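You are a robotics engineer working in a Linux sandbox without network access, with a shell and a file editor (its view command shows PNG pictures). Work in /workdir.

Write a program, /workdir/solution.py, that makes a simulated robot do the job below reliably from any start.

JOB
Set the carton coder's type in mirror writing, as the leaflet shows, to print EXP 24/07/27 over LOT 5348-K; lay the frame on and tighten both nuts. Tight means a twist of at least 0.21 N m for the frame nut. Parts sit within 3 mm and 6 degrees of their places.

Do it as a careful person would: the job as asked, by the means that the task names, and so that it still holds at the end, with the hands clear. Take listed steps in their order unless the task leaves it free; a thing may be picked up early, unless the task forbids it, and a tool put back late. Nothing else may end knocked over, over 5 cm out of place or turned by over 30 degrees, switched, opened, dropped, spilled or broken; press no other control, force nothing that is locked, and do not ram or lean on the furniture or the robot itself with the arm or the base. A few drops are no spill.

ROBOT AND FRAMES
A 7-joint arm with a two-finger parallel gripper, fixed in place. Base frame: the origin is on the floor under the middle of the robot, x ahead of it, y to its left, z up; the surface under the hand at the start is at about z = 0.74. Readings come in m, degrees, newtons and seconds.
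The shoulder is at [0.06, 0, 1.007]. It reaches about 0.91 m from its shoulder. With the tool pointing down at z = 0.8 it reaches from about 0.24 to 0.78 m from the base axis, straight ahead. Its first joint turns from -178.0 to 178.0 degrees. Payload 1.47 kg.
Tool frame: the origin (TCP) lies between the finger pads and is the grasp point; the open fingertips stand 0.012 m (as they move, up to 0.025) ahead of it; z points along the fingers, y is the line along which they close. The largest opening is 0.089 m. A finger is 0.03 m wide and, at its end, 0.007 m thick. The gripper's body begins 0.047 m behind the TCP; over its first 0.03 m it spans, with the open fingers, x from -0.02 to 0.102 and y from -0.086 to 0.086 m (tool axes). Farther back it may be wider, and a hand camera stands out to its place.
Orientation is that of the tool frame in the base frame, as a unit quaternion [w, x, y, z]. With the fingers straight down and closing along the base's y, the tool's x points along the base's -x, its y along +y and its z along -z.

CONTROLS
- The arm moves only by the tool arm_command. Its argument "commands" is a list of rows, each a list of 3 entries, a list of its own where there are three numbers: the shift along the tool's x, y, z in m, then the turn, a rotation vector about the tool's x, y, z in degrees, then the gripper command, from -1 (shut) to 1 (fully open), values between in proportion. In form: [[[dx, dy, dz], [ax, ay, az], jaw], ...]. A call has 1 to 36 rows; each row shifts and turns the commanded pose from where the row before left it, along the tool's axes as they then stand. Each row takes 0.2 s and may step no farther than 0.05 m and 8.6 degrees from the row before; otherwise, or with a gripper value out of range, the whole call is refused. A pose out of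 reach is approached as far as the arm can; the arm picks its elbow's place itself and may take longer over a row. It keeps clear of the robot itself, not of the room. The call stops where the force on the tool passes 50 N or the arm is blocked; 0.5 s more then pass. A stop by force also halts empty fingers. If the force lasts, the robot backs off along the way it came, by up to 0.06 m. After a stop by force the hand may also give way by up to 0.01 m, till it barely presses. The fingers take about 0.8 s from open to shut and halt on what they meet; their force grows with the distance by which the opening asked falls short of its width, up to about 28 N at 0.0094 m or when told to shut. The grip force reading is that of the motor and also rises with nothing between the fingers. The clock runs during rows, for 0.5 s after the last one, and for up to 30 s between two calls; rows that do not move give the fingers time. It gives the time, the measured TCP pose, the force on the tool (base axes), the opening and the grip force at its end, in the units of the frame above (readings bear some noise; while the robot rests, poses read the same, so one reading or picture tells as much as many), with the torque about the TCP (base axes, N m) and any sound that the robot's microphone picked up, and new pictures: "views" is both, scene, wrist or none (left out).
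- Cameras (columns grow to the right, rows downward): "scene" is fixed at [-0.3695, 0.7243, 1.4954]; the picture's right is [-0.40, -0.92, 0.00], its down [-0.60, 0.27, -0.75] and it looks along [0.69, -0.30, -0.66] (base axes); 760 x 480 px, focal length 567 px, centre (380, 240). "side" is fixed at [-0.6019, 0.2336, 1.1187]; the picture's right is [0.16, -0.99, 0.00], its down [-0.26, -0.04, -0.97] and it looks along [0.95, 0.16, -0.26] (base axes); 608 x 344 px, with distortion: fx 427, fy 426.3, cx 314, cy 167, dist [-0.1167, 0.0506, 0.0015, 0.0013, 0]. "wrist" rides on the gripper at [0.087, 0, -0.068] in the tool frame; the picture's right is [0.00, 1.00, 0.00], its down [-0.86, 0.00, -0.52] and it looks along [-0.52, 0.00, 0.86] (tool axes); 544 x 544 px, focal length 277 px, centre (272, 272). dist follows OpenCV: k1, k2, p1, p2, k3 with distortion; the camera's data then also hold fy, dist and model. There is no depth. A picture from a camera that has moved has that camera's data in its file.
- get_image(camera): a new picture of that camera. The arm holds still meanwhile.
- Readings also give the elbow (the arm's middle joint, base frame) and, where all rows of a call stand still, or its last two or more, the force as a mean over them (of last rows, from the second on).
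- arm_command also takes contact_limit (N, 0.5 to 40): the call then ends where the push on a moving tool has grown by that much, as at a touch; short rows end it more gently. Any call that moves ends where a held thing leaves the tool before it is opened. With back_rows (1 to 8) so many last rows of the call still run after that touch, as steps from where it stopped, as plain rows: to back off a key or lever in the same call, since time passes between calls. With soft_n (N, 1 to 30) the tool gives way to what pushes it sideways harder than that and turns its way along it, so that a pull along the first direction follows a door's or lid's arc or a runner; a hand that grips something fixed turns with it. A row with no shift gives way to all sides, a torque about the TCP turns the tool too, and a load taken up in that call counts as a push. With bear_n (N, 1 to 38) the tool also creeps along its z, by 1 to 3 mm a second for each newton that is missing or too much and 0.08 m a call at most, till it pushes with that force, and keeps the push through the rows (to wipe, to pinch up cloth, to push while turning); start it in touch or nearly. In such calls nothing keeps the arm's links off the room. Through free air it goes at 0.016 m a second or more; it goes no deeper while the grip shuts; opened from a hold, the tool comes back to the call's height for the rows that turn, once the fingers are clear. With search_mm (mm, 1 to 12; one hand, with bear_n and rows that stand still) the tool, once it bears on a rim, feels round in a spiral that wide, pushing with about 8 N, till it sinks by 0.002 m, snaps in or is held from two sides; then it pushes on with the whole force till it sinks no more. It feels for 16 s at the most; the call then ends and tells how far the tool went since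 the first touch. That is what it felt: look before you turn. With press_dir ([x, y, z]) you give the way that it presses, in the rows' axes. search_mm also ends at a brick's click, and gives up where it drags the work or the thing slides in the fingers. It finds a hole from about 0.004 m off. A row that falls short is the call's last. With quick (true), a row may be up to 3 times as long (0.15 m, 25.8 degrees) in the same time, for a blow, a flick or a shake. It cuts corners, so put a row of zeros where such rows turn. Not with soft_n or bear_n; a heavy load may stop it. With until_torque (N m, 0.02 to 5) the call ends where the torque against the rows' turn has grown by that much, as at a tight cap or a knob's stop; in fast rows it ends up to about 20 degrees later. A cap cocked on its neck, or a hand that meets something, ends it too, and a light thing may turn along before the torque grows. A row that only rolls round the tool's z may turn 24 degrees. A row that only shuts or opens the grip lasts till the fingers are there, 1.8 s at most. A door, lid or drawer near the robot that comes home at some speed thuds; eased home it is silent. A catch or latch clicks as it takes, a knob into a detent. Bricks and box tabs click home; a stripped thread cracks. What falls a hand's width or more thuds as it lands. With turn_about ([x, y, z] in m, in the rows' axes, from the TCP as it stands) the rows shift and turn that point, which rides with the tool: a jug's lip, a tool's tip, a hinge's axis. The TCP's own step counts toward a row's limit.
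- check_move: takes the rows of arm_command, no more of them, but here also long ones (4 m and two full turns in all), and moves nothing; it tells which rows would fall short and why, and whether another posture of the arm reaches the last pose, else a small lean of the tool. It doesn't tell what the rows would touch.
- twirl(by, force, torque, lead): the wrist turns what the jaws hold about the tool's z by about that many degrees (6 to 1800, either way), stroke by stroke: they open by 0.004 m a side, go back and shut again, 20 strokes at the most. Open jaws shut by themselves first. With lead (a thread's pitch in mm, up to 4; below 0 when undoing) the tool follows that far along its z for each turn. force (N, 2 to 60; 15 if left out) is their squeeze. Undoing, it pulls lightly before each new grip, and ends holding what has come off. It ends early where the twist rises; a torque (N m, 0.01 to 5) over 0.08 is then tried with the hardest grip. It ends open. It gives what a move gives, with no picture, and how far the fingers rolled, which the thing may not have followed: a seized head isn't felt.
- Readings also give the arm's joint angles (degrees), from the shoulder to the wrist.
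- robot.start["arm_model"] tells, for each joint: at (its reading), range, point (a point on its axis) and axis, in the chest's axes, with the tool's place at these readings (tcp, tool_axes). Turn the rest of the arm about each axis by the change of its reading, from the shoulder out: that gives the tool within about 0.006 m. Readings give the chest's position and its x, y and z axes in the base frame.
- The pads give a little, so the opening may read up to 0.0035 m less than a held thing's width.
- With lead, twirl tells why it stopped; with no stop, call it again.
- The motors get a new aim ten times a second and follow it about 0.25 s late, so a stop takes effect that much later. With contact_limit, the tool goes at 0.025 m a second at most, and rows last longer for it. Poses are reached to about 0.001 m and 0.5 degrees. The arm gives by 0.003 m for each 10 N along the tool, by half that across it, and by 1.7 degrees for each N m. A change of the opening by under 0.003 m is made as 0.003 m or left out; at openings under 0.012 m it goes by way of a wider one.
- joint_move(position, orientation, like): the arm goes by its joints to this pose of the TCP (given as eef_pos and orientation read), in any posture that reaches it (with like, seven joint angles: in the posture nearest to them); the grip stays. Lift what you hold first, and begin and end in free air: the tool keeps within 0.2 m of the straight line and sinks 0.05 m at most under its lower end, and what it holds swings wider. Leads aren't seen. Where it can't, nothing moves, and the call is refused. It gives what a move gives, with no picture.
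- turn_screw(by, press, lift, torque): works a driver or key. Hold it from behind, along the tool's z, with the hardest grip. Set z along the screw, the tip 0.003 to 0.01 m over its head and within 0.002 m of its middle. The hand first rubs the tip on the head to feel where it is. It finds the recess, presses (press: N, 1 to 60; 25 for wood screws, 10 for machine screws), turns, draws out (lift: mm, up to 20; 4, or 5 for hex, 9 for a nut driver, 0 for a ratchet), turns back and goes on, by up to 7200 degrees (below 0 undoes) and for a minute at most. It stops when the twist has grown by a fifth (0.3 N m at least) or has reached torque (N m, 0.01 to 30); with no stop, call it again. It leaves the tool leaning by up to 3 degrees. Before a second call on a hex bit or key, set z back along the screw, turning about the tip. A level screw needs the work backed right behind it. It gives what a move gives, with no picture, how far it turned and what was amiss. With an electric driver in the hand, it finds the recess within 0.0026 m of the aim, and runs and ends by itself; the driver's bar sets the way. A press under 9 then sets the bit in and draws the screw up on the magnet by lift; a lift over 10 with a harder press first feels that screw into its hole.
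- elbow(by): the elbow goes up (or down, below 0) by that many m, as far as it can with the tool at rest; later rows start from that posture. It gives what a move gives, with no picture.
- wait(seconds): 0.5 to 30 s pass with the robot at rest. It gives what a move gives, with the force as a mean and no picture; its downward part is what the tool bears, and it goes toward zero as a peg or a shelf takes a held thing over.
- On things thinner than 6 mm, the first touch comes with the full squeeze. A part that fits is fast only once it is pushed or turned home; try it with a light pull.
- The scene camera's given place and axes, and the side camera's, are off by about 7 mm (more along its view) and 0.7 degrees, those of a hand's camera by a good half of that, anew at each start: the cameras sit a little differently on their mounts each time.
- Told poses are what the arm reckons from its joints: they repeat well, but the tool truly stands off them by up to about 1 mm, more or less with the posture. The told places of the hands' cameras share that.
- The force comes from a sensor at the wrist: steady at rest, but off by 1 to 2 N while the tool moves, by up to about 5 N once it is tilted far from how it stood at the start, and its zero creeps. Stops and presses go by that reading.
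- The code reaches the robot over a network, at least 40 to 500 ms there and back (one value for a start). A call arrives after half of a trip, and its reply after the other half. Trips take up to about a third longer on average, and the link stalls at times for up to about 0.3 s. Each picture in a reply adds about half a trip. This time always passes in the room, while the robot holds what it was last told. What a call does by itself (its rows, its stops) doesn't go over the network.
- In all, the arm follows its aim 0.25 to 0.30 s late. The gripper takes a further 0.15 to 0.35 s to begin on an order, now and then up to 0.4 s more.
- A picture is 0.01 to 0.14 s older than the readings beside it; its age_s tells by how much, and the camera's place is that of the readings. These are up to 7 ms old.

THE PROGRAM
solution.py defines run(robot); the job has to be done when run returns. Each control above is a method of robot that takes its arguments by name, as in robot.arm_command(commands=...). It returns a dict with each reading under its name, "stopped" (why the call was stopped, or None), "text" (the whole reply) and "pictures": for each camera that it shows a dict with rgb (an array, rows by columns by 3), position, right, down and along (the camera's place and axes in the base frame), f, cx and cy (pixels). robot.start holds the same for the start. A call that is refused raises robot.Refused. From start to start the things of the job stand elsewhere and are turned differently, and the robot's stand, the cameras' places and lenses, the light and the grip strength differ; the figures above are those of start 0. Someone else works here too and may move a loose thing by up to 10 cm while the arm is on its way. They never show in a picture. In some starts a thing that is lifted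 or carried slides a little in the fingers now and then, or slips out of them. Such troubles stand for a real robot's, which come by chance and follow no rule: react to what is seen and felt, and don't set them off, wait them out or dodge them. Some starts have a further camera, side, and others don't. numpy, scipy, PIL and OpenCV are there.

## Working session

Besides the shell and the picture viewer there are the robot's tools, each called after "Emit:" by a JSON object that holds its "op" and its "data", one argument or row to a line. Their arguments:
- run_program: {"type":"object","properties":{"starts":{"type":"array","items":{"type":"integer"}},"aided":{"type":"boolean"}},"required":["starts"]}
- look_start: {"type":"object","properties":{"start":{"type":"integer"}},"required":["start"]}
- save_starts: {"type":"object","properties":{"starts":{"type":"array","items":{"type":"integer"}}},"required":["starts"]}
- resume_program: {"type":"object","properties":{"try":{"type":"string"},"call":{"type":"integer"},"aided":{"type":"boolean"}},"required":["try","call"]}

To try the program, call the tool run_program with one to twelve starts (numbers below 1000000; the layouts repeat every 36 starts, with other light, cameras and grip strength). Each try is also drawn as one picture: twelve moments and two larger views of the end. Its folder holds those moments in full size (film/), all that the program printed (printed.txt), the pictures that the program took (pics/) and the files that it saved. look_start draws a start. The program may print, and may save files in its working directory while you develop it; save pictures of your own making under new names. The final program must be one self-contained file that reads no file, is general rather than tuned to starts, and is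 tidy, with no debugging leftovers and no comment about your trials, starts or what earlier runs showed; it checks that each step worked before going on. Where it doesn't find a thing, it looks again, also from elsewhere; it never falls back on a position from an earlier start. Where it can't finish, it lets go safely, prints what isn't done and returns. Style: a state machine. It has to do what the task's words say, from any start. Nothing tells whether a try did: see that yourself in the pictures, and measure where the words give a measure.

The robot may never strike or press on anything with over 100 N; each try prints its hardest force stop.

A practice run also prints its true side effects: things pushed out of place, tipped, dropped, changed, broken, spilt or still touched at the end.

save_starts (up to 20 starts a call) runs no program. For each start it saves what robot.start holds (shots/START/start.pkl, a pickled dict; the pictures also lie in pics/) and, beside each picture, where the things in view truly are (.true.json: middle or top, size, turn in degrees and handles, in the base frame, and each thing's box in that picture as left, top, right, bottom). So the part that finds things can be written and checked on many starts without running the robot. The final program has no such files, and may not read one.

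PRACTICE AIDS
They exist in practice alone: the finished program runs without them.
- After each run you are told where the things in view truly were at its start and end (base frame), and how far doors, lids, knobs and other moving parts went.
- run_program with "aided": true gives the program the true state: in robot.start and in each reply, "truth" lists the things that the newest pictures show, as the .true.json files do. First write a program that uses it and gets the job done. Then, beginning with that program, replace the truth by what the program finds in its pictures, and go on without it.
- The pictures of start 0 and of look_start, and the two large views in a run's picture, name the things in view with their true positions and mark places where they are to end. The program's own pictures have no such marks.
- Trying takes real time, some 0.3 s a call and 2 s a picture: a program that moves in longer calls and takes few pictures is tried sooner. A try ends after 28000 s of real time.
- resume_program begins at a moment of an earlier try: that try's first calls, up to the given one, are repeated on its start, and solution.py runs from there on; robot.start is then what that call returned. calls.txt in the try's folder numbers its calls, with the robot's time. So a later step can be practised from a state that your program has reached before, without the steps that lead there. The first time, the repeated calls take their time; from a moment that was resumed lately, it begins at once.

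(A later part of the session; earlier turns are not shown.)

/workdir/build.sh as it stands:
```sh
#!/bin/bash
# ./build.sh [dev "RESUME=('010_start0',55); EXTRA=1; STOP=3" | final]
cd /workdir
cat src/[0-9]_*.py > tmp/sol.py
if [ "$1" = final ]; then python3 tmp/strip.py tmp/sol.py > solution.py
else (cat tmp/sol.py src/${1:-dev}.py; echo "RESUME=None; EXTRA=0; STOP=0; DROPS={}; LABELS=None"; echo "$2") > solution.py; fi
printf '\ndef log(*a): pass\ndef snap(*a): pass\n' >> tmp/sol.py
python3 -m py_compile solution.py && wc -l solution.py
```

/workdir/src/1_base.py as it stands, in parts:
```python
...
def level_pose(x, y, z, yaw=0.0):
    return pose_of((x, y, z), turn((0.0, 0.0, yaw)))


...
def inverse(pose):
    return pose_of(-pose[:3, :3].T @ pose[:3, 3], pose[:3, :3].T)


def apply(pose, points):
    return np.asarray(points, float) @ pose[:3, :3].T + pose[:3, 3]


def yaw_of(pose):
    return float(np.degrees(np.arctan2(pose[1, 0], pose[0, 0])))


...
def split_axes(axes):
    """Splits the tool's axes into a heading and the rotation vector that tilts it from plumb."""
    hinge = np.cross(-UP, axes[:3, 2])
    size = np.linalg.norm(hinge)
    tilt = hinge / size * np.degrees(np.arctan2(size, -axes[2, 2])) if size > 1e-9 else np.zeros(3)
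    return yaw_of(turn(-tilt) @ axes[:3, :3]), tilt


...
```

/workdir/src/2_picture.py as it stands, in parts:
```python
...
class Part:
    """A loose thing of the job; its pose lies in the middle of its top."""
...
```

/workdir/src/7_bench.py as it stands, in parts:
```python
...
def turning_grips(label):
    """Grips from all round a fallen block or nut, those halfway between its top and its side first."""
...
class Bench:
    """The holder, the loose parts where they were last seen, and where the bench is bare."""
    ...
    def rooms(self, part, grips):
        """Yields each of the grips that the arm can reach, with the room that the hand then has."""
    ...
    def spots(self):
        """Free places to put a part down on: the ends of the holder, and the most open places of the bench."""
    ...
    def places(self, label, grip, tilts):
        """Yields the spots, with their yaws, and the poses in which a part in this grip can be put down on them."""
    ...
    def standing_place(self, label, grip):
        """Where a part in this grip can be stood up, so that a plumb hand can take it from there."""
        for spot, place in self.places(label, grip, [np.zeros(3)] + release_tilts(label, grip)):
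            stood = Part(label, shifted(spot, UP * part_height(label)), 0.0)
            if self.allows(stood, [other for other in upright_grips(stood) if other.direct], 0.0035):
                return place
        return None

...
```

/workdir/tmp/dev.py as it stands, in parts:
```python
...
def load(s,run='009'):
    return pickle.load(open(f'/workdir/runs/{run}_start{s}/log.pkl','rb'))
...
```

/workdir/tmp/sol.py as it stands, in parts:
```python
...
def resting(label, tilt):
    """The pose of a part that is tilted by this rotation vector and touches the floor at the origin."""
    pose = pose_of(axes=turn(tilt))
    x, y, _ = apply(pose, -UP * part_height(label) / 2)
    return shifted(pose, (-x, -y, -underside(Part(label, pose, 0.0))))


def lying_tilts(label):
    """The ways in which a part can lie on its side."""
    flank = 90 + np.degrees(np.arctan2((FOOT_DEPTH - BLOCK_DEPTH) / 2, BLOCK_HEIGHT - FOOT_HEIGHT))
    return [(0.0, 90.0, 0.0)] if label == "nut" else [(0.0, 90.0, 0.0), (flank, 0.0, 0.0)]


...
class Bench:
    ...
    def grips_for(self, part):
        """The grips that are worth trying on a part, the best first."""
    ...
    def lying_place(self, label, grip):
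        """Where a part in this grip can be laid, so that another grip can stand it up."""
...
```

```bash
cd /workdir && cat src/7_bench.py
```

```text
# --------------------------------------------------------------------------------------------
# What is known of the bench, and how to take hold of a part

def part_boxes(label):
    """Boxes that enclose a part, in its own frame."""
    if label == "nut":
        long, short = 0.92 * NUT_RADIUS, 0.55 * NUT_RADIUS
        return [((-x, -y, -NUT_HEIGHT), (x, y, 0.0)) for x, y in ((long, short), (short, long))]
    if label == "frame":
        return [((-HOLDER_HALF[0], -HOLDER_HALF[1], -FRAME_THICKNESS), (*HOLDER_HALF, 0.0)),
                ((-HANDLE_HALF[0], -HANDLE_HALF[1], 0.0), (*HANDLE_HALF, HANDLE_HEIGHT))]
    if label == "holder":
        return [((-0.162, -0.060, -HOLDER_HEIGHT), (0.162, 0.060, 0.0))] + [
            ((x - 0.003, -0.003, 0.0), (x + 0.003, 0.003, STUD_HEIGHT)) for x in (-STUD_X, STUD_X)]
    return block_boxes(block_width(label))


def part_height(label):
    return -np.min(part_boxes(label), axis=(0, 1))[2]


@cache
def part_points(label):
    """Points that fill a part, some 4 mm apart."""
    return np.vstack([np.stack(np.meshgrid(*(np.linspace(a, b, int(np.ceil((b - a) / 0.004)) + 1)
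                                             for a, b in zip(low, high))), axis=-1).reshape(-1, 3)
                      for low, high in part_boxes(label)])


def hand_boxes(opening):
    """Boxes round the fingertips, their links and the hand's body; the room between the fingers is inside."""
    half, tip = opening / 2, tip_reach(opening)
    return (((-0.015, -half - 0.009, tip - 0.022), (0.015, half + 0.009, tip)),
            ((-0.017, -half - 0.018, tip - 0.045), (0.017, half + 0.018, tip - 0.022)),
            ((-0.022, -half - 0.034, -0.05), (0.022, half + 0.034, tip - 0.045)),
            ((-0.03, -0.086, -0.15), (0.11, 0.086, -0.047)))


def clearance(tool, opening, points):
    """How far the open hand keeps from the points."""
    local = apply(inverse(tool), points)
    return min(np.linalg.norm(np.maximum(np.maximum(low - local, local - high), 0.0), axis=1).min(initial=1.0)
               for low, high in hand_boxes(opening))


def keeps_off(tool, opening, floor):
    """Whether the fingers stay over the floor, and the hand's body and the wrist over the bench."""
    fingers, *_, body = (apply(tool, box_corners(*box))[:, 2].min() for box in hand_boxes(opening))
    return fingers > floor + 0.0008 and body > BENCH_Z + 0.006 and -tool[2, 2] > np.cos(np.radians(MOST_LEAN))


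@dataclass
class Grip:
    hold: np.ndarray    # the tool's pose in the part's frame
    opening: float      # on the way in
    width: float        # of the part between the fingers
    direct: bool        # whether the part can go to its place in this grip


def grip_at(tip, heading, lean, opening, width, direct):
    """The grip that has the middle of the fingertips at a point of the part."""
    axes = tool_axes(heading, lean)
    return Grip(pose_of(np.asarray(tip) - tip_reach(width) * axes[:, 2], axes), opening, width, direct)


@cache
def block_grips(width):
    """Plumb grips that leave room for the neighbour on the right come first."""
    offset = -0.006 if width == NARROW else 0.0
    grips = [grip_at((offset, 0.0, -depth), heading, 0.0, opening, BLOCK_DEPTH, True)
             for heading in (180.0, 0.0) for depth, opening in ((0.0168, 0.038), (0.011, 0.030))]
    for lean in (0.0, 12.0, -12.0, 24.0, -24.0, 34.0, -34.0, 44.0):
        slope = np.sin(np.radians(lean))
        for depth, room in ((0.0168, 0.018), (0.011, 0.011)):
            for heading in (90.0, -90.0, 180.0, 0.0):
                across = BLOCK_DEPTH if heading % 180 == 0 else width
                tip = 0.01 * slope * direction(heading) - UP * min(depth, 0.0225 - FINGER_HALF_WIDTH * abs(slope))
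                grips.append(grip_at(tip, heading, lean, across + room, across, False))
    return grips


def nut_grips(bearing):
    grips = []
    for lean, depth in ((0.0, 0.013), (0.0, 0.008), (12.0, 0.013), (-12.0, 0.013), (24.0, 0.013),
                        (-24.0, 0.013), (34.0, 0.013)):
        slope = np.sin(np.radians(lean))
        for heading in bearing + np.array(sorted(range(-140, 141, 20), key=abs)):
            tip = 0.014 * slope * direction(heading) - UP * (depth - FINGER_HALF_WIDTH * abs(slope))
            grips.append(grip_at(tip, heading, lean, 0.042, 2 * NUT_RADIUS, lean == 0.0))
    return grips


def frame_grips():
    """The handle is taken by its ends, where the fingers fit between the two rows of type."""
    grips = []
    for lean in (0.0, 10.0, 20.0, 28.0):
        slope = np.sin(np.radians(lean))
        tip = (0.0, 0.012 * slope, 0.002 + FINGER_HALF_WIDTH * slope)
        grips.append(grip_at(tip, 90.0, lean, 0.086, 2 * HANDLE_HALF[0], True))
    return grips


def upright_grips(part):
    if part.label == "nut":
        return nut_grips(azimuth(part.pose[:3, 3]) - yaw_of(part.pose))
    return frame_grips() if part.label == "frame" else block_grips(block_width(part.label))


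@cache
def turning_grips(label):
    """Grips from all round a fallen block or nut, those halfway between its top and its side first."""
    height = part_height(label)
    length, depth = (2 * NUT_RADIUS,) * 2 if label == "nut" else (block_width(label), BLOCK_DEPTH)
    leans = (60, 70, 50, 90) if label == "nut" else (45, 52, 38, 60, 30, 90, 75, 105, 15, 0, 135, 142, 128, 150, 180)
    grips = []
    for lean, sense, heading in product(leans, (1, -1), (0.0, 180.0) if label == "nut" else (0.0, 180.0, 90.0, -90.0)):
        along, across = (length, depth) if heading % 180 == 0 else (depth, length)
        sine, cosine = np.sin(np.radians(lean)), abs(np.cos(np.radians(lean)))
        deepest = height - (0.002 if label == "nut" else 0.005)
        if label != "nut" and heading % 180 == 0:
            if lean > 90:
                continue
            overhang = max(2 * FINGER_HALF_WIDTH * cosine - along + 0.003, 0.0)
            deepest = min(deepest, height - FOOT_HEIGHT - 0.002 + overhang * sine / max(cosine, 0.1))
        drop = deepest - FINGER_HALF_WIDTH * sine if lean <= 90 else 0.004 + FINGER_HALF_WIDTH * sine
        side = min(along / 2 - 0.0025, 0.012) - FINGER_HALF_WIDTH * cosine
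        grips.append(grip_at(sense * side * direction(heading) - UP * drop, heading, sense * lean,
                             across + 0.014, across, False))
    return grips


def release_tilts(label, grip):
    """Tilts about the fingers' line from which a part that is let go drops back onto its foot."""
    hinge = grip.hold[:3, 1]
    half = NUT_RADIUS if label == "nut" else block_width(label) / 2 if abs(hinge[1]) > 0.7 else FOOT_DEPTH / 2
    limit = np.degrees(np.arctan2(half, part_height(label) / 2)) - 14
    return [sense * angle * hinge for angle in (5, 10, 18, 26, 34) if angle < limit for sense in (1, -1)]


def is_gone(picture, part):
    """Whether a good view of a part's place shows something else there."""
    if part.label == "frame" or picture.favours(part.pose) < 0.25:
        return False
    points = apply(part.pose, part_points(part.label))
    looks = 1 - picture.mask(green) if part.label == "nut" else picture.mask(cream)
    return picture.shows(points).all() and picture.sample(looks, picture.project(points)[None]).mean() < 0.3


class Bench:
    """The holder, the loose parts where they were last seen, and where the bench is bare."""

    def __init__(self, holder):
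        self.holder = holder
        self.loose = []
        self.fitted = []
        self.cells = apply(holder, grid((0.66, 0.36), 0.003) - UP * HOLDER_HEIGHT)
        self.bare = np.zeros(self.cells.shape[:2], bool)

    @property
    def deck(self):
        """The pose of the holder's top or, once it is on, of the frame's."""
        return next((part.pose for part in self.fitted if part.label == "frame"), self.holder)

    def floor(self, picture, point):
        """The height of what a part at this point stands on."""
        for plate in [self.deck] + [part.pose for part in self.loose if part.label == "frame"]:
            if (abs(apply(inverse(plate), point)[:2]) < HOLDER_HALF).all():
                return plate[2, 3]
        foot = along_ray(picture.camera[:3, 3], point, BENCH_Z + 0.015) * (1.0, 1.0, 0.0) + UP * BENCH_Z
        ring = picture.project(Edges.circle(foot, 0.024).points)[None]
        in_tray = picture.sample(picture.mask(green), ring).mean() < 0.25 \
            and np.percentile(picture.sample(picture.bright, ring), 25) < 0.7
        return BENCH_Z + TRAY_FLOOR * in_tray

    def note(self, picture):
        """Takes in all that a picture shows."""
        self.bare |= picture.sample(picture.mask(green) * picture.clear, picture.project(self.cells)) > 0.9
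        self.loose = [part for part in self.loose if not is_gone(picture, part)]
        seen = find_blocks(picture, self.floor, yaw_of(self.holder)) + find_nuts(picture, self.floor)
        if self.deck is self.holder:
            seen.append(find_frame(picture, yaw_of(self.holder)))
        for part in filter(None, seen):
            if any(apart(part.pose, other.pose) < 0.014 and other.label != "frame" for other in self.fitted):
                continue
            same = [other for other in self.loose if (other.label == "frame") == (part.label == "frame")
                    and (part.label == "frame" or apart(part.pose, other.pose) < 0.014)]
            if all(part.trust > other.trust or apart(part.pose, other.pose) > 0.014 for other in same):
                self.loose = [other for other in self.loose if other not in same] + [part]

    def unknown_in(self, picture, but=None):
        """The picture with the known blocks and nuts left out."""
        return picture.without([apply(part.pose, solid + 0.0012 * np.sign(solid - solid.mean(axis=0)))
                                for part in self.fitted + self.loose if part.label != "frame" and part is not but
                                for solid in part_solids(part.label)])

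    def holder_edges(self, pose, picture, held=None):
        """The holder's edges that neither the set blocks nor a block in hand cover."""
        edges, eye = holder_edges(pose, picture), picture.camera[:3, 3]
        change = pose @ inverse(self.holder)
        covered = np.zeros(len(edges.points), bool)
        for part in self.fitted + ([held] if held else []):
            to_part = inverse(part.pose if part is held else change @ part.pose)
            grown = np.add(part_boxes(part.label), np.array([[-0.002], [0.002]]))
            covered |= hidden(apply(to_part @ pose, edges.points), apply(to_part, eye), grown)
        return edges.select(~covered)

    def move_holder(self, holder):
        change = holder @ inverse(self.holder)
        for part in self.fitted:
            part.pose = change @ part.pose
        self.holder = holder

    # ---- planning grips and places

    def obstacles(self, part):
        """Points of all that stands near a part."""
        things = [Part("holder", self.holder, 1.0)] + self.fitted + [p for p in self.loose if p is not part]
        points = np.vstack([apply(thing.pose, part_points(thing.label)) for thing in things])
        if underside(part) < BENCH_Z + 0.002:
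            clutter = self.cells[~self.bare] + UP * 0.010
            own, boxes = apply(inverse(part.pose), clutter), part_boxes(part.label)
            beyond = (own < np.min(boxes, axis=(0, 1)) - 0.009) | (own > np.max(boxes, axis=(0, 1)) + 0.009)
            points = np.vstack([points, clutter[beyond.any(axis=1)]])
        return points[np.linalg.norm(points[:, :2] - part.pose[:2, 3], axis=1) < 0.18]

    def rooms(self, part, grips):
        """Yields each of the grips that the arm can reach, with the room that the hand then has."""
        points, floor = None, underside(part)
        for grip in grips:
            tool = part.pose @ grip.hold
            if keeps_off(tool, grip.width, floor) and within_reach(tool) and within_reach(shifted(tool, UP * HOVER)):
                points = self.obstacles(part) if points is None else points
                yield grip, clearance(tool, grip.opening, points)

    def allows(self, part, grips, room=0.0015):
        return any(found > room for _, found in self.rooms(part, grips))

    def grips_for(self, part):
        """The grips that are worth trying on a part, the best first."""
        if part.upright or part.label == "frame":
            options = list(self.rooms(part, upright_grips(part)))
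            roomy = [grip for grip, room in options if room > 0.0035]
            return roomy or [grip for grip, room in sorted(options, key=lambda option: -option[1]) if room > 0]
        grips = [grip for grip, room in self.rooms(part, turning_grips(part.label)) if room > 0.0015]
        return [grip for grip in grips if self.standing_place(part.label, grip) is not None] \
            or list(islice((grip for grip in grips if self.lying_place(part.label, grip) is not None), 2))

    def spots(self):
        """Free places to put a part down on: the ends of the holder, and the most open places of the bench."""
        spots = [self.deck @ level_pose(x, y, 0.0) for y in (-0.033, 0.033) for x in (-0.119, 0.119)]
        room = cv2.distanceTransform(np.uint8(self.bare), cv2.DIST_L2, 5) * 0.003
        room[abs(np.linalg.norm(self.cells[..., :2] - SHOULDER[:2], axis=-1) - 0.46) > 0.16] = 0.0
        spots += [level_pose(*self.cells[row, column], yaw_of(self.holder))
                  for _, _, row, column in peaks(room, 0.003, 0.035, 0.04)[:5]]
        taken = np.vstack([apply(part.pose, part_points(part.label)) for part in self.loose] + [SHOULDER])
        return [spot for spot in spots if np.linalg.norm(taken - spot[:3, 3], axis=1).min() > 0.028]

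    def places(self, label, grip, tilts):
        """Yields the spots, with their yaws, and the poses in which a part in this grip can be put down on them."""
        lies = [resting(label, tilt) for tilt in tilts]
        lies = [lie for lie in lies if -(lie @ grip.hold)[2, 2] > np.cos(np.radians(MOST_LEAN))]
        for lie, spot, yaw in product(lies, self.spots() if lies else (), (0, 180, 90, -90, 45, -45, 135, -135)):
            turned = spot @ level_pose(0, 0, 0, yaw)
            if self.allows(Part(label, turned @ lie, 0.0), [replace(grip, opening=grip.width + RELEASE_ROOM)]):
                yield turned, turned @ lie

    def standing_place(self, label, grip):
        """Where a part in this grip can be stood up, so that a plumb hand can take it from there."""
        for spot, place in self.places(label, grip, [np.zeros(3)] + release_tilts(label, grip)):
            stood = Part(label, shifted(spot, UP * part_height(label)), 0.0)
            if self.allows(stood, [other for other in upright_grips(stood) if other.direct], 0.0035):
                return place
        return None

    def lying_place(self, label, grip):
        """Where a part in this grip can be laid, so that another grip can stand it up."""
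        righting = [other for other in turning_grips(label) if self.standing_place(label, other) is not None]
        tilts = [sense * np.array(tilt) for tilt in lying_tilts(label) for sense in (1, -1)]
        tilts += [tilt * (1 + 12 * sense / np.linalg.norm(tilt)) for tilt in tilts for sense in (1, -1)]
        return next((place for _, place in self.places(label, grip, tilts)
                     if self.allows(Part(label, place, 0.0), righting)), None)
```

```bash
cd /workdir && cat src/8_job.py
```

```text
# --------------------------------------------------------------------------------------------
# The job

# Places to look from, in the holder's frame; the first round covers the trays and the bench's front.
FIRST_ROUND = ((-0.24, -0.15), (-0.44, -0.10), (-0.42, 0.08), (-0.27, 0.06), (0.0, 0.12), (0.27, 0.06),
               (0.44, 0.05), (0.42, -0.12), (0.21, -0.15), (0.0, -0.14))
STATIONS = tuple((x, y) for x in np.arange(-0.5, 0.51, 0.125) for y in (-0.16, -0.02, 0.12))
MOST_TRIES = 16


class GiveUp(Exception):
    """The job can't be finished."""


@dataclass
class Step:
    label: str
    seat: np.ndarray    # where the part is to end, in the holder's frame
    tries: int = 0
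    misses: int = 0     # grips that came to nothing; the next try takes another


@dataclass(frozen=True)
class Entry:
    """How a part goes into its seat."""
    free: float         # the height at which it is still clear of everything
    push: float         # N
    home: float         # the height below which it is in


BLOCK_ENTRY = Entry(POCKET_DEPTH + 0.003, 10.0, 0.0017)
ENTRIES = {"frame": Entry(0.028, 5.0, 0.0025), "nut": Entry(0.015, 3.0, 0.008)}


def job_steps():
    blocks = [Step(label, pose_of((x, y, BLOCK_HEIGHT - POCKET_DEPTH))) for label, x, y in pockets()]
    nuts = [Step("nut", pose_of((x, 0.0, FRAME_THICKNESS + NUT_HEIGHT))) for x in (STUD_X, -STUD_X)]
    return blocks + [Step("frame", pose_of(UP * FRAME_THICKNESS))] + nuts


def viewpoint(point, height=0.25):
    """A pose of the tool that has the camera at this height over a point of the bench."""
    reach, heading = radius(point), azimuth(point)
    axes = tool_axes(heading, np.interp(reach, (0.35, 0.6), (0.0, 28.0)))
    eye = SHOULDER + direction(heading) * np.clip(reach + np.interp(reach, (0.35, 0.6), (0.04, 0.0)), 0.36, 0.8)
    eye[2] = BENCH_Z + height
    return pose_of(eye - axes @ CAMERA_IN_TOOL, axes)


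class Job:
    """The state machine: each state does its work and returns the next state."""

    def __init__(self, robot):
        self.robot = robot
        self.arm = Arm(robot)
        self.steps = job_steps()
        self.bench = None
        self.part = None        # the part in hand or about to be taken
        self.grip = None
        self.taken_from = None
        self.lost_at = None

    def run(self):
        state = self.find_holder
        try:
            while state:
                state = state()
        except GiveUp as reason:
            self.give_up(reason)

    @property
    def step(self):
        return self.steps[0]

    # ---- getting to know the bench

    def find_holder(self):
        """Spots the holder in the first pictures, or else by looking round, and looks at it from above."""
        start, arm = self.robot.start, self.arm
        pictures = [WristPicture(start, arm.mount) if name == "wrist" else Picture(shot)
                    for name, shot in start["pictures"].items()]
        hints = sorted((spot_holder(p, (0.2, 0.1), 0.9, 0.006) for p in pictures), key=lambda hint: -hint[1])
        places = [pose[:3, 3] for pose, score in hints if score > 0.3]
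        places += [SHOULDER + 0.5 * direction(bearing) for bearing in (60, 25, -10, -45, -80, 95)]
        for place in places:
            arm.jump(viewpoint(place, 0.33))
            pose, score = spot_holder(arm.look(), place, 0.3, 0.003)
            if score > 0.3:
                self.bench = Bench(pose)
                if self.calibrate():
                    return self.survey
        raise GiveUp("the holder wasn't found")

    def calibrate(self):
        """Fits the holder's pose and the camera's mount to views from three sides."""
        arm, holder = self.arm, self.bench.holder
        if abs(wrap(yaw_of(holder) + 90 - azimuth(holder[:3, 3]))) > 90:
            holder = holder @ level_pose(0, 0, 0, 180)
        pictures = [arm.look(holder @ pose_of((x, y, z), tool_axes(heading))) for x, y, z, heading in (
            (-0.05, 0.0, 0.12, 0.0), (0.0, -0.02, 0.13, 90.0), (-0.02, 0.0, 0.10, 180.0), (0.09, 0.0, 0.10, 180.0))]
        rough = fit_edges([p.painted(holder_blue) for p in pictures], holder_outline, holder,
                          (10, 10, 0, 0, 0, 3), (30.0, 16.0, 8.0, 4.0), arm.mount)
        fit = fit_edges(pictures, holder_edges, right_way_round(rough.pose, pictures),
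                        (10, 10, 0, 0.2, 0.2, 3), (3.0, 2.0, 1.5), arm.mount)
        self.bench = Bench(level_pose(*fit.pose[:3, 3], yaw_of(fit.pose)))
        log("cal", fit.share, fit.count, fit.pose, inverse(arm.mount.told) @ arm.mount.pose)
        if fit.share < 0.75:
            arm.mount.pose = arm.mount.told.copy()
        return fit.share >= 0.75

    def follow_holder(self):
        """Finds the holder anew when it isn't where it was."""
        arm, old = self.arm, self.bench.holder
        rough, _ = spot_holder(self.look_over(old[:3, 3], 0.33), old[:3, 3], 0.3, 0.003)
        rough = max((rough, rough @ level_pose(0, 0, 0, 180)), key=lambda pose: pose[:3, 0] @ old[:3, 0])
        pictures = [arm.look(rough @ pose_of((x, 0.0, 0.12), tool_axes(180.0))) for x in (-0.02, 0.09)]
        rough = fit_edges([p.painted(holder_blue) for p in pictures], holder_outline, rough,
                          (10, 10, 0, 0, 0, 3), (16.0, 8.0, 4.0)).pose
        fit = fit_edges(pictures, self.bench.holder_edges, rough, (3, 3, 0, 0, 0, 1), (3.0, 2.0, 1.5))
        log("NOTE follow", fit.share, inverse(old) @ fit.pose)
        if fit.share < 0.5:
            raise GiveUp("the holder was lost from view")
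        self.bench.move_holder(fit.pose)

    def look_over(self, point, height=0.25):
        return self.arm.look(*self.arm.route(viewpoint(point, height), TRAVEL_Z))

    def survey(self):
        for x, y in FIRST_ROUND:
            self.bench.note(self.look_over(apply(self.bench.holder, (x, y, 0.0))))
        return self.choose

    def candidates(self):
        return [part for part in self.bench.loose if part.label == self.step.label]

    def choose(self):
        """Picks the part for the next step: one that has fallen, or else the nearest."""
        if not self.steps:
            return self.inspect
        if not self.candidates():
            return self.search
        self.part = min(self.candidates(), key=lambda part: (part.upright, apart(part.pose, self.bench.holder)))
        return self.approach

    def lose(self, where=None):
        """Forgets the place of the present part, which has gone missing near a pose or has left the hand."""
        where = next(pose for pose in (where, self.arm.slipped_at, self.arm.pose) if pose is not None)
        log("LOST", where)
        self.bench.loose = [part for part in self.bench.loose if part is not self.part]
        self.part, self.grip, self.lost_at = None, None, where[:3, 3]
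        return self.search

    def search(self):
        """Looks for the missing parts of the present kind, standing or fallen, first around where one was lost."""
        bench, label = self.bench, self.step.label
        wanted = sum(step.label == label for step in self.steps)
        origin = bench.holder[:3, 3] if self.lost_at is None else self.lost_at
        stations = sorted((apply(bench.holder, (x, y, 0.0)) for x, y in STATIONS),
                          key=lambda point: np.linalg.norm(point - origin))
        for point in [origin] + stations:
            picture = self.look_over(point)
            snap(self, "search", picture)
            seat = bench.holder @ self.step.seat
            if label != "nut" and picture.favours(seat) > 0.3 and sits_in(picture, label, seat):
                return self.finish_step(seat)
            bench.note(picture)
            if len(self.candidates()) < wanted and label != "frame":
                spots = spot_fallen(bench.unknown_in(picture), label, bench.floor)
                bench.loose += islice(filter(None, map(self.examine, spots[:2])), 1)
            if len(self.candidates()) >= wanted:
                break
        if not self.candidates():
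            raise GiveUp(f"the part '{label}' wasn't found")
        return self.choose

    def examine(self, point):
        """Looks from three sides at what may be a fallen part; gives that part or None."""
        above, aside = viewpoint(point, 0.2), 0.08 * direction(azimuth(point) + 90)
        pictures = []
        for shift in (0 * aside, aside, -aside):
            pictures.append(self.bench.unknown_in(self.arm.look(*self.arm.route(shifted(above, shift), TRAVEL_Z))))
            snap(self, "examine", pictures[-1])
        floor = self.bench.floor(pictures[0], point)
        floors = [floor]
        if floor > BENCH_Z + 0.015:
            floors += [floor - POCKET_DEPTH, self.bench.holder[2, 3] + BLOCK_HEIGHT - POCKET_DEPTH]
        return find_fallen(pictures, self.step.label, point, floors)

    # ---- taking a part

    def refit(self, picture, part):
        """The part as this close picture shows it, or None."""
        if part.label == "frame":
            return fit_frame(picture, part.pose)
        if not part.upright:
            fit = fit_fallen([self.bench.unknown_in(picture, but=part)], part.label, part.pose, (0.5, 0.5, 0.5, 1, 1, 1))
            log("refit", fit.share, fit.count)
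            return replace(part, pose=fit.pose) if fit.share > 0.5 else part
        if part.label == "nut":
            nuts = find_nuts(picture, lambda *_: part.pose[2, 3] - NUT_HEIGHT, part.pose[:3, 3])
            return min(nuts, key=lambda nut: apart(nut.pose, part.pose), default=None)
        return fit_block(picture, part.pose, block_width(part.label), yaw_of(part.pose))

    def approach(self):
        """Goes over the part and makes sure of its place and its kind."""
        arm, part, step = self.arm, self.part, self.step
        step.tries += 1
        if step.tries > MOST_TRIES:
            raise GiveUp(f"the part '{step.label}' couldn't be put in place")
        grips = self.bench.grips_for(part)
        if not grips:
            raise GiveUp(f"there is no way to take hold of the part '{part.label}'")
        self.grip = grips[step.misses % len(grips)]
        picture = arm.look(*arm.route(shifted(part.pose @ self.grip.hold, UP * HOVER), TRAVEL_Z),
                           opening=self.grip.opening)
        seen = self.refit(picture, part)
        log("approach", part, seen, self.grip, len(grips))
        if seen is None or seen.label != part.label:
            snap(self, "missed", picture)
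            step.misses += step.tries > 2
            return self.lose(part.pose)
        change = inverse(part.pose) @ seen.pose
        part.pose, part.trust = seen.pose, seen.trust
        if np.linalg.norm(change[:3, 3]) > 0.005 or abs(yaw_of(change)) > 6 and part.label != "nut":
            return self.approach
        return self.take

    def take(self):
        """Lowers the open hand round the part, shuts it and lifts."""
        arm, part, grip = self.arm, self.part, self.grip
        tool = part.pose @ grip.hold
        if arm.move(shifted(tool, UP * 0.035)) and arm.move(tool, pace=0.005, touch=6.0, rest=1):
            arm.set_opening(0.0)
        log("shut", arm.opening, grip.width, inverse(tool) @ arm.pose)
        if not arm.holding or abs(arm.opening - grip.width) > 0.0035:
            log("NOTE miss", arm.reading["stopped"], arm.opening)
            arm.set_opening(grip.opening)
            arm.raise_by(HOVER)
            self.step.misses += 1
            return self.lose(part.pose)
        held = inverse(arm.pose) @ part.pose
        held[1, 3] = 0.0
        self.grip = replace(grip, hold=inverse(held), width=arm.opening)
        self.bench.loose.remove(part)
        self.taken_from = part.pose
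        if arm.raise_by(0.02, pace=0.01):
            arm.raise_by(TRAVEL_Z - arm.aim[2, 3])
        if not arm.holding:
            return self.lose()
        return self.deliver if grip.direct else self.stand_aside

    def carry(self, place):
        """Brings the part in hand over a place, and takes a picture."""
        tool = place @ self.grip.hold
        return self.arm.look(*self.arm.route(shifted(tool, UP * (TRAVEL_Z - tool[2, 3])), TRAVEL_Z))

    def sits_in_hand(self, picture):
        """Measures how the part has slid in the fingers. False if it can't be made out."""
        expected = picture.tool @ inverse(self.grip.hold)
        fit = fit_held(picture, self.part.label, expected)
        log("held", fit.share, inverse(expected) @ fit.pose)
        snap(self, "hover", picture)
        self.part.pose = expected
        if fit.share < {"nut": 0.3, "frame": 0.65}.get(self.part.label, 0.45):
            return False
        if self.part.label == "frame" or expected[2, 3] - fit.pose[2, 3] > 0.0012:
            self.part.pose = fit.pose
            self.grip.hold = inverse(fit.pose) @ picture.tool
        return True

    def height_over(self, place):
        return (self.arm.pose @ inverse(self.grip.hold))[2, 3] - place[2, 3]

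    def lower(self, place, free, touch):
        """Lowers the part in hand towards a place until it touches; it is lined up at the height 'free' above."""
        arm, tool = self.arm, place @ self.grip.hold
        foot = apply(inverse(self.grip.hold), -UP * part_height(self.part.label))
        if arm.move(shifted(tool, UP * free), pace=0.005, touch=6.0, rest=1):
            arm.settle(shifted(tool, UP * free), foot)
            arm.raise_by(tool[2, 3] - arm.pose[2, 3] - touch * 0.0003 - 0.002, pace=0.002, touch=touch)
        log("lowered", self.height_over(place), bool(arm.reading["stopped"]), (apply(inverse(place) @ arm.pose, foot) * 1e3).round(1))

    def release(self):
        """Opens the hand, rises and takes a picture."""
        self.arm.set_opening(min(self.grip.width + RELEASE_ROOM, FULL_OPENING))
        return self.arm.look(shifted(self.arm.aim, UP * HOVER))

    def put_down(self, place):
        """Puts the part in hand down on a free place. False if it left the hand on the way."""
        self.carry(place)
        if self.arm.holding:
            self.lower(place, 0.008, 4.0)
        if not self.arm.holding:
            return False
        snap(self, "down", self.release())
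        return True

    def free_place(self):
        """A place for the part in hand: upright if that can be, else on its side."""
        if self.part.label == "frame":
            return self.taken_from
        place = self.bench.standing_place(self.part.label, self.grip)
        return self.bench.lying_place(self.part.label, self.grip) if place is None else place

    def stand_aside(self):
        """Puts the part in hand down where a better grip can take it."""
        place = self.free_place()
        log("place", place, self.grip)
        if place is None:
            raise GiveUp("there is no free place to put a part on")
        if not self.put_down(place):
            return self.lose()
        self.part.pose = place
        if not self.part.upright:
            return self.lose(place)
        self.bench.loose.append(self.part)
        return self.approach

    # ---- putting parts in their places

    def holder_in(self, picture):
        """The holder's pose as a close picture with a block in hand shows it, or None."""
        model = partial(self.bench.holder_edges, held=self.part)
        fit = fit_edges([picture], model, self.bench.holder, (1, 1, 0.5, 0.05, 0.05, 0.2), (3.0, 2.0, 1.5))
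        log("holder", fit.share, fit.count, inverse(self.bench.holder) @ fit.pose)
        if fit.share < 0.45:
            return None
        return fit.pose if fit.count > 60 else self.bench.holder

    def seat_on(self, holder):
        """The present step's seat; a part that is alike in several ways is turned to suit the hand."""
        seat = holder @ self.step.seat
        heading = split_axes(self.grip.hold)[0]
        if self.step.label == "nut":
            return seat @ level_pose(0, 0, 0, azimuth(seat[:3, 3]) - yaw_of(seat) - heading)
        return seat @ level_pose(0, 0, 0, 180 if self.step.label in SYMMETRIC and abs(heading) < 90 else 0)

    def deliver(self):
        """Carries the part to its seat and lowers it in, feeling for the way where it catches."""
        arm, label = self.arm, self.step.label
        entry = ENTRIES.get(label, BLOCK_ENTRY)
        for _ in range(2):
            picture = self.carry(self.seat_on(self.bench.holder))
            if not arm.holding:
                return self.lose()
            if not self.sits_in_hand(picture):
                break
            holder = self.bench.holder if label in ENTRIES else self.holder_in(picture)
            if holder is None:
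                self.follow_holder()
                continue
            seat = self.seat_on(holder)
            self.lower(seat, entry.free, entry.push)
            if arm.holding and self.height_over(seat) > entry.home:
                arm.feel_in(max(entry.push, 8.0))
                log("felt", self.height_over(seat), inverse(seat @ self.grip.hold) @ arm.pose)
            if not arm.holding:
                return self.lose()
            if self.height_over(seat) < entry.home + 0.0015:
                self.part.pose = seat
                return self.tighten if label == "nut" else self.let_go
        return self.stand_aside

    def let_go(self):
        """Lets go of a block or of the frame, and checks that it sits in its seat."""
        picture = self.release()
        snap(self, "after", picture)
        if not sits_in(picture, self.step.label, self.part.pose):
            return self.lose(self.part.pose)
        return self.finish_step(self.part.pose)

    def tighten(self):
        """Runs the nut down its stud until, with a fresh grip, it stands fast against the full twist."""
        for _ in range(7):
            if self.arm.screw():
                log("tight", self.height_over(self.part.pose))
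                if self.height_over(self.part.pose) > 0.003:
                    raise GiveUp("a nut binds before it is down")
                snap(self, "after", self.release())
                return self.finish_step(self.part.pose)
        raise GiveUp("a nut doesn't come tight")

    def finish_step(self, seat):
        self.bench.fitted.append(Part(self.steps.pop(0).label, seat, 1.0))
        self.part = self.grip = self.lost_at = None
        return self.choose

    # ---- ending

    def inspect(self):
        """Reads the finished work from above, and leaves the hand high over it."""
        doubts = self.bench.fitted
        for x in (0.0, 0.07, -0.07):
            picture = self.look_over(apply(self.bench.holder, (x, 0.0, 0.0)))
            snap(self, "inspect", picture)
            doubts = [part for part in doubts if not sits_in(picture, part.label, part.pose)]
            if not doubts:
                print("Done: the type is set, the frame is on and both nuts are tight.")
                return
        print("All steps were made, but these parts weren't seen in place:", ", ".join(p.label for p in doubts))

    def give_up(self, reason):
        """Puts down what the hand holds, lifts it clear and tells what isn't done."""
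        arm = self.arm
        if arm.holding:
            place = self.free_place()
            self.put_down(self.taken_from if place is None else place)
        arm.raise_by(max(TRAVEL_Z - arm.aim[2, 3], 0.0) + HOVER)
        print(f"Not finished: {reason}. Not in place:", ", ".join(step.label for step in self.steps))


def run(robot):
    Job(robot).run()
```

```bash
cd /workdir && cat src/dev.py tmp/t7.py tmp/ev.py tmp/dev.py tmp/strip.py; ls runs | tail -30
```

```text
# ---- development only
import pickle, time, os, traceback, copy as _copy
T0 = time.time()
SNAPS = []
CALLS = [0]
def _fmt(x):
    if isinstance(x, np.ndarray) and x.shape == (4, 4):
        return "<%s|%s>" % (" ".join("%.1f" % v for v in x[:3, 3] * 1e3), " ".join("%.2f" % v for v in turn_vector(x)))
    if isinstance(x, Part):
        return "%s%s t%.2f" % (x.label, _fmt(x.pose), x.trust)
    if isinstance(x, Grip):
        h, t = split_axes(x.hold)
        return "grip(h%.0f l%.0f z%.0f o%.0f %s)" % (h, np.linalg.norm(t), x.hold[2, 3] * 1e3, x.opening * 1e3, "D" if x.direct else "relay")
    if isinstance(x, float):
        return "%.4f" % x
    return str(x)
LOG = []
def log(*a):
    LOG.append("[%d] " % CALLS[0] + " ".join(_fmt(x) for x in a))
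def snap(job, tag, picture=None):
    if picture is None:
        if not EXTRA: return
        job.arm.look()
    r = {k: v for k, v in job.arm.reading.items()}
    SNAPS.append(dict(tag=tag, call=CALLS[0], reading=r, label=job.step.label if job.steps else None, seat=job.step.seat if job.steps else None, hold=job.grip.hold.copy() if job.grip else None,
                      mount=(job.arm.mount.told, job.arm.mount.pose.copy()), holder=job.bench.holder, fitted=[(p.label, p.pose) for p in job.bench.fitted], loose=[(p.label, p.pose) for p in job.bench.loose], bare=np.packbits(job.bench.bare), tint=job.arm.tint))
class Proxy:
    def __init__(self, robot): self.r = robot
    def __getattr__(self, n):
        v = getattr(self.r, n)
        if n in ("start", "Refused"): return v
        def f(*a, **k):
            CALLS[0] += 1
            o = v(*a, **k)
            if n != "check_move":
                extra = [l for l in o["text"].split("\n") if l.split(":")[0] not in ("clock", "eef_pos", "orientation", "force", "mean force", "wrist_torque", "width", "grip_force", "joint angles", "elbow", "joints allow a turn about the tool's z of", "chest position", "chest axes") and "changed by as much as was asked" not in l and l.strip()]
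                if extra: log("  +", n, " / ".join(extra)[:400])
            if 0:
                log("  *", n, str(o.get("stopped"))[:70] if o.get("stopped") else o["text"][-400:].replace("\n", " / "))
            return o
        return f
def _state(job):
    P = lambda l: [(p.label, p.pose, p.trust) for p in l]
    return dict(call=CALLS[0], left=len(job.steps), mount=(job.arm.mount.told, job.arm.mount.pose), aim=job.arm.aim, jaw=job.arm.jaw, holder=job.bench.holder,
                loose=P(job.bench.loose), fitted=P(job.bench.fitted), bare=job.bench.bare, tint=job.arm.tint)
def run(robot):
    states = []
    if RESUME:
        st = [s for s in pickle.load(open("/workdir/runs/%s/states.pkl" % RESUME[0], "rb")) if s["call"] == RESUME[1]][0]
        if "wrist" not in robot.start["pictures"]:
            robot.start = robot.arm_command(commands=[[[0, 0, 0], [0, 0, 0], st["jaw"]]], views="wrist"); CALLS[0] += 1
    job = Job(Proxy(robot))
    state = job.find_holder
    if RESUME:
        CALLS[0] += st["call"]
        job.arm.mount.told, job.arm.mount.pose = st["mount"]; job.arm.aim = st["aim"]; job.arm.jaw = st["jaw"]; job.arm.tint = st["tint"]
        job.bench = Bench(st["holder"]); job.bench.bare = st["bare"]
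        job.bench.loose = [Part(*p) for p in st["loose"]]; job.bench.fitted = [Part(*p) for p in st["fitted"]]
        job.steps = job.steps[len(job.steps) - st["left"]:]
        state = job.choose
    if LABELS:
        job.steps = [Step(l, [s for s in job_steps() if s.label == l][0].seat) for l in LABELS]
    drops = dict(DROPS); rng = np.random.default_rng(int(robot.start["pictures"]["wrist"]["rgb"].sum()) % 100000)
    try:
        try:
            while state:
                if state.__name__ == "deliver" and drops.get(job.step.label, 0):
                    drops[job.step.label] -= 1
                    arm = job.arm; goal = job.seat_on(job.bench.holder) @ job.grip.hold; goal[2, 3] = TRAVEL_Z
                    poses, _ = arm.way(arm.aim, goal, arm.reading["joint angles"][6], 0.036)
                    k = int(rng.integers(len(poses) // 4, len(poses)))
                    arm.move(poses[k] @ pose_of(axes=turn((0, rng.choice([-30, 25, 35]), 0))))
                    arm.set_opening(0.045); log("NOTE drop", job.step.label, arm.pose)
                    state = job.lose()
                elif state.__name__ == "deliver" and LABELS and job.step.label == "nut":
                    job.put_down(job.taken_from); log("NOTE nut ok"); job.steps.pop(0); job.bench.loose.append(Part("nut", job.taken_from, .5)); state = job.choose
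                if state.__name__ == "inspect" and LABELS: break
                if state.__name__ == "choose":
                    states.append(_state(job))
                    if STOP and len(job.steps) <= STOP: break
                log("==", state.__name__, job.step.label if job.steps else "", "clock %.0f real %.0f" % (job.arm.reading["clock"], time.time() - T0))
                state = state()
        except GiveUp as reason:
            log("GIVEUP", reason)
            job.give_up(reason)
    except Exception:
        log(traceback.format_exc()); print(traceback.format_exc()[-600:])
    finally:
        open("log.txt", "w").write("\n".join(LOG) + "\n")
        pickle.dump(SNAPS, open("snaps.pkl", "wb")); pickle.dump(states, open("states.pkl", "wb"))
        print("left", len(job.steps), "real %.0f" % (time.time() - T0))
from dev import *
st=pickle.load(open('/workdir/runs/016_start40/states.pkl','rb'))[3]
b=Bench(st['holder']); b.bare=st['bare']; b.loose=[Part(*p) for p in st['loose']]; b.fitted=[Part(*p) for p in st['fitted']]
print([ (apply(inverse(b.holder),s[:3,3])*1e3).round().tolist() for s in b.spots()])
def g(x):
    h,t=split_axes(x); return 'l%.0f'%np.linalg.norm(t)
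for label,tilts in (('/',lying_tilts('/')+[(180,0,0)]),('EXP',lying_tilts('/')+[(180,0,0)]),('nut',lying_tilts('nut'))):
  for tilt in tilts:
    out=[]; t=time.time()
    for x,y,z in ((-0.12,0.02,0),(0.0,-0.12,-0.02)):
      for yaw in (0,100,200,290):
        part=Part(label,b.holder@level_pose(x,y,z,yaw)@resting(label,tilt),0)
        G=b.grips_for(part)
        if not G: out.append('NONE'); continue
        p=b.standing_place(label,G[0]); k='up'
        if p is None: p=b.lying_place(label,G[0]); k='lie'
        out.append('%s>%s %s%.0f'%(g(part.pose@G[0].hold),g(p@G[0].hold),k,np.degrees(np.arccos(min(p[2,2],1)))))
    print(label,np.round(tilt),'|'.join(out),'t%.1f'%((time.time()-t)/8))
import sys,re,glob
for f in sorted(glob.glob('/workdir/runs/%s_start*/log.txt'%sys.argv[1])):
    if len(sys.argv)>2 and f.split('start')[1].split('/')[0] not in sys.argv[2:]: continue
    out=[]; cur=''; n_felt=0; lo=dict(held=1,sits=1,holder=1); relays=0
    for l in open(f):
        w=l.split()
        if len(w)<2: continue
        if w[1]=='==':
            cur=w[3]; relays+=w[2]=='stand_aside'
            if w[2] in('search',): out.append(w[0]+w[2]+':'+cur)
        elif w[1]=='held':
            v=[float(x) for x in re.findall(r'-?\d+\.\d+',l)]
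            if v[3]<-1.3 or v[0]<(0.35 if cur=='nut' else 0.55) or abs(v[4])>1.5: out.append('%sheld:%s %.2f z%.1f r%.1f'%(w[0],cur,v[0],v[3],v[4]))
        elif w[1]=='felt': n_felt+=1; g=float(w[2])*1e3; out+=['%sfelt:%s %.1f'%(w[0],cur,g)] if g>(7 if cur=='nut' else 1.5) else []
        elif w[1]=='sits':
            if float(w[2])<0.7: out.append('%ssits:%s %.2f'%(w[0],cur,float(w[2])))
        elif w[1]=='holder': lo['holder']=min(lo['holder'],float(w[2]))
        elif w[1] in('LOST','GIVEUP','take','NOTE'): out.append(l.strip()[:60].split('|')[0])
        elif 'out of reach' in l or 'Traceback' in l: out.append(l.strip()[:90])
    print(f.split('/')[3],'felt',n_felt,'relays',relays,'holder %.2f'%lo['holder'],'|',' ; '.join(out))
import pickle,sys,time,glob
sys.path.insert(0,'/workdir/tmp')
from sol import *
def load(s,run='009'):
    return pickle.load(open(f'/workdir/runs/{run}_start{s}/log.pkl','rb'))
def u8(img,gain=170):
    img=np.clip(img*gain,0,255).astype(np.uint8)
    return img[...,::-1].copy() if img.ndim==3 else cv2.cvtColor(img,cv2.COLOR_GRAY2BGR)
def sheet(ims,cols,out,scale=1):
    ims=[cv2.resize(i,None,fx=scale,fy=scale,interpolation=cv2.INTER_AREA if scale<1 else cv2.INTER_CUBIC) if scale!=1 else i for i in ims]
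    h=max(i.shape[0] for i in ims);w=max(i.shape[1] for i in ims)
    rows=(len(ims)+cols-1)//cols
    M=np.zeros((rows*h,cols*w,3),np.uint8)
    for k,i in enumerate(ims): M[k//cols*h:k//cols*h+i.shape[0],k%cols*w:k%cols*w+i.shape[1]]=i
    cv2.imwrite(out,M)
def dots(img,px,col,scale=1,r=1):
    for p in np.reshape(px,(-1,2)):
        q=(p+0.5)*scale-0.5
        if abs(q).max()<1e4: cv2.circle(img,(int(round(q[0]*16)),int(round(q[1]*16))),int(r*16),col,-1,cv2.LINE_AA,4)
def masked(p):
    im=u8(p.rgb); cs,_=cv2.findContours((p.clear<0.5).astype(np.uint8),cv2.RETR_LIST,cv2.CHAIN_APPROX_SIMPLE); cv2.drawContours(im,cs,-1,(0,0,255),1); return im
def snaps(run):
    return pickle.load(open(f'/workdir/runs/{run}/snaps.pkl','rb'))
class _M: pass
def pic(s):
    m=_M(); m.told,m.pose=s['mount']
    return WristPicture(s['reading'],m,s['tint'])
def crop(im,c,h,w,k=1):
    return im[max(0,int((c[1]-h)*k)):int((c[1]+h)*k),max(0,int((c[0]-w)*k)):int((c[0]+w)*k)]
import sys,re
for l in open(sys.argv[1]):
    if not re.match(r'\s*(log|snap)\(',l): sys.stdout.write(l)
009_start0
009_start14
009_start18
009_start28
009_start3
009_start32
009_start35
009_start7
010_start0
011_start0
012_start0
012_start14
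012_start28
012_start3
013_start14
014_start3
015_start3
016_start37
016_start38
016_start40
016_start41
016_start42
016_start44
016_start45
016_start46
016_start47
016_start48
016_start49
016_start51
017_start37
```

```bash
cd /workdir && ./build.sh dev "" && cd tmp && time python3 t7.py
```

```text
1954 solution.py
[[-119.0, -33.0, 0.0], [119.0, -33.0, 0.0], [-119.0, 33.0, 0.0], [119.0, 33.0, 0.0], [465.0, -87.0, -20.0], [-39.0, -135.0, -20.0], [-48.0, -135.0, -20.0], [-54.0, -135.0, -20.0], [-36.0, -135.0, -20.0]]
/ [ 0. 90.  0.] l45>l40 up5|l0>l0 lie90|NONE|NONE|l45>l40 up5|l0>l0 lie90|l45>l40 up5|l45>l40 up5 t1.2
/ [99.  0.  0.] l6>l6 lie99|l47>l42 up10|NONE|l6>l6 lie99|l47>l42 up10|l47>l42 up10|l9>l9 lie99|l47>l42 up10 t1.5
/ [180   0   0] NONE|l45>l36 lie99|NONE|l45>l36 lie99|l45>l36 lie99|l45>l36 lie99|l45>l36 lie99|l45>l36 lie99 t5.9
EXP [ 0. 90.  0.] l45>l40 up5|l15>l49 up26|NONE|NONE|l45>l40 up5|l15>l49 up26|l45>l40 up5|l45>l40 up5 t0.2
EXP [99.  0.  0.] l6>l6 lie99|l47>l42 up10|NONE|l6>l6 lie99|l47>l42 up10|l47>l42 up10|l9>l9 lie99|l47>l42 up10 t1.9
EXP [180   0   0] NONE|NONE|NONE|NONE|NONE|NONE|NONE|NONE t10.2
nut [ 0. 90.  0.] l30>l34 up26|l0>l0 lie90|NONE|NONE|l30>l34 up26|l0>l0 lie90|l30>l34 up26|l30>l34 up26 t0.6
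real	2m52.870s
user	2m46.902s
sys	0m6.029s
```

```bash
cd /workdir && python3 - <<'E'
import re
p='src/7_bench.py'; s=open(p).read()
old=s[s.index("        spots += [level_pose(*self.cells[row, column]"):s.index("        taken = np.vstack(")]
new='''        for _ in range(4):
            middle = self.cells[np.unravel_index(room.argmax(), room.shape)]
            if room.max() > 0.035:
                spots.append(level_pose(*middle, yaw_of(self.holder)))
            room[np.linalg.norm(self.cells - middle, axis=-1) < 0.06] = 0.0
'''
s=s.replace(old,new); open(p,'w').write(s)
E
./build.sh dev "" && cd tmp && cat > t8.py <<'E'
from dev import *
st=pickle.load(open('/workdir/runs/016_start40/states.pkl','rb'))[3]
b=Bench(st['holder']); b.bare=st['bare']; b.loose=[Part(*p) for p in st['loose']]; b.fitted=[Part(*p) for p in st['fitted']]
print([ (apply(inverse(b.holder),s[:3,3])*1e3).round().tolist() for s in b.spots()])
label='EXP'
part=Part(label,b.holder@level_pose(0,-0.12,-0.02,100)@resting(label,(180,0,0)),0)
R=list(b.rooms(part,turning_grips(label)))
for g,r in R:
    h,t=split_axes(part.pose@g.hold)
    tilts=[sense*np.array(t) for t in lying_tilts(label) for sense in (1,-1)]
    tilts += [tilt * (1 + 12 * sense / np.linalg.norm(tilt)) for tilt in tilts for sense in (1, -1)]
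    P=list(islice(b.places(label,g,tilts),3))
    print(round(h),np.round(t),round(r,4),g.width,len(P))
righting = [other for other in turning_grips(label) if b.standing_place(label, other) is not None]
print(len(righting))
E
time python3 t8.py
```

```text
1957 solution.py
[[-119.0, -33.0, 0.0], [119.0, -33.0, 0.0], [-119.0, 33.0, 0.0], [119.0, 33.0, 0.0], [465.0, -87.0, -20.0], [420.0, -129.0, -20.0], [510.0, -132.0, -20.0], [-54.0, -135.0, -20.0]]
145 [26. 37. -0.] 0.0118 0.034 3
-35 [-26. -37.   0.] 0.0168 0.034 3
145 [22. 31. -0.] 0.0129 0.034 3
-35 [-22. -31.   0.] 0.0201 0.034 3
145 [-17. -25.   0.] 0.0 0.034 3
-35 [17. 25. -0.] 0.0 0.034 3
145 [17. 25. -0.] 0.0134 0.034 3
-35 [-17. -25.   0.] 0.0235 0.034 3
145 [0. 0. 0.] 0.0187 0.034 0
-35 [0. 0. 0.] 0.016 0.034 0
145 [0. 0. 0.] 0.016 0.034 0
-35 [0. 0. 0.] 0.0187 0.034 0
58
real	0m3.971s
user	0m3.335s
sys	0m0.498s
```

```bash
cd /workdir/tmp && cat >> t8.py <<'E'
g=R[0][0]
for spot,place in islice(b.places(label,g,tilts),12):
    p=Part(label,place,0)
    print((apply(inverse(b.holder),spot[:3,3])*1e3).round(), np.degrees(np.arccos(place[2,2])).round(), [round(r,4) for _,r in b.rooms(p,righting)])
print(b.lying_place(label,g))
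print(len(b.grips_for(part)))
E
time python3 t8.py | tail -20
```

```text
145 [0. 0. 0.] 0.016 0.034 0
-35 [0. 0. 0.] 0.0187 0.034 0
58
[-119.  -33.    0.] 99.0 [np.float64(0.0), np.float64(0.0), np.float64(0.0)]
[-119.  -33.    0.] 99.0 []
[119. -33.   0.] 99.0 [np.float64(0.0), np.float64(0.0), np.float64(0.0)]
[119. -33.   0.] 99.0 [np.float64(0.0)]
[-119.   33.    0.] 99.0 []
[ 510. -132.  -20.] 99.0 [np.float64(0.0193), np.float64(0.0229)]
[-119.  -33.    0.] 111.0 []
[-119.  -33.    0.] 111.0 []
[-119.  -33.    0.] 111.0 []
[-119.  -33.    0.] 111.0 []
[-119.  -33.    0.] 111.0 []
[119. -33.   0.] 111.0 []
[[ 9.99999938e-01  5.70486752e-05  3.46570702e-04  6.78399134e-01]
 [ 3.51234683e-04 -1.62423230e-01 -9.86721121e-01 -3.74701020e-02]
 [ 0.00000000e+00  9.86721182e-01 -1.62423240e-01  7.48880491e-01]
 [ 0.00000000e+00  0.00000000e+00  0.00000000e+00  1.00000000e+00]]
2
real	0m12.577s
user	0m10.997s
sys	0m1.504s
```

```bash
cd /workdir/tmp && sed -i 's/((-0.12,0.02,0),(0.0,-0.12,-0.02))/((-0.12,0.032,0),(0.0,-0.12,-0.02))/' t7.py && time python3 t7.py; cd .. && ./build.sh dev "DROPS={'EXP':1,'2':1,'4':1,'nut':1}; LABELS=['EXP','2','4','nut']"
```

```text
[[-119.0, -33.0, 0.0], [119.0, -33.0, 0.0], [-119.0, 33.0, 0.0], [119.0, 33.0, 0.0], [465.0, -87.0, -20.0], [420.0, -129.0, -20.0], [510.0, -132.0, -20.0], [-54.0, -135.0, -20.0]]
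/ [ 0. 90.  0.] l45>l40 up5|l0>l0 lie90|NONE|NONE|l45>l40 up5|l0>l0 lie90|l45>l40 up5|l45>l40 up5 t1.6
/ [99.  0.  0.] l39>l42 up18|l47>l42 up10|l9>l9 lie99|l6>l6 lie99|l47>l42 up10|l47>l42 up10|l9>l9 lie99|l47>l42 up10 t2.8
/ [180   0   0] NONE|l45>l36 lie99|NONE|l45>l36 lie99|l45>l36 lie99|l45>l36 lie99|l45>l36 lie99|l45>l36 lie99 t9.0
EXP [ 0. 90.  0.] l45>l40 up5|l0>l0 lie90|NONE|NONE|l45>l40 up5|l15>l49 up26|l45>l40 up5|l45>l40 up5 t0.9
EXP [99.  0.  0.] l39>l42 up18|l47>l42 up10|l9>l9 lie99|l6>l6 lie99|l47>l42 up10|l47>l42 up10|l9>l9 lie99|l47>l42 up10 t3.1
EXP [180   0   0] NONE|l45>l36 lie99|NONE|l45>l36 lie99|l45>l36 lie99|l45>l36 lie99|l45>l36 lie99|l45>l36 lie99 t11.3
nut [ 0. 90.  0.] l30>l34 up26|l0>l0 lie90|NONE|NONE|l30>l34 up26|l0>l0 lie90|l30>l34 up26|l30>l34 up26 t0.7
1957 solution.py
real	3m55.734s
user	3m24.979s
sys	0m29.234s
```

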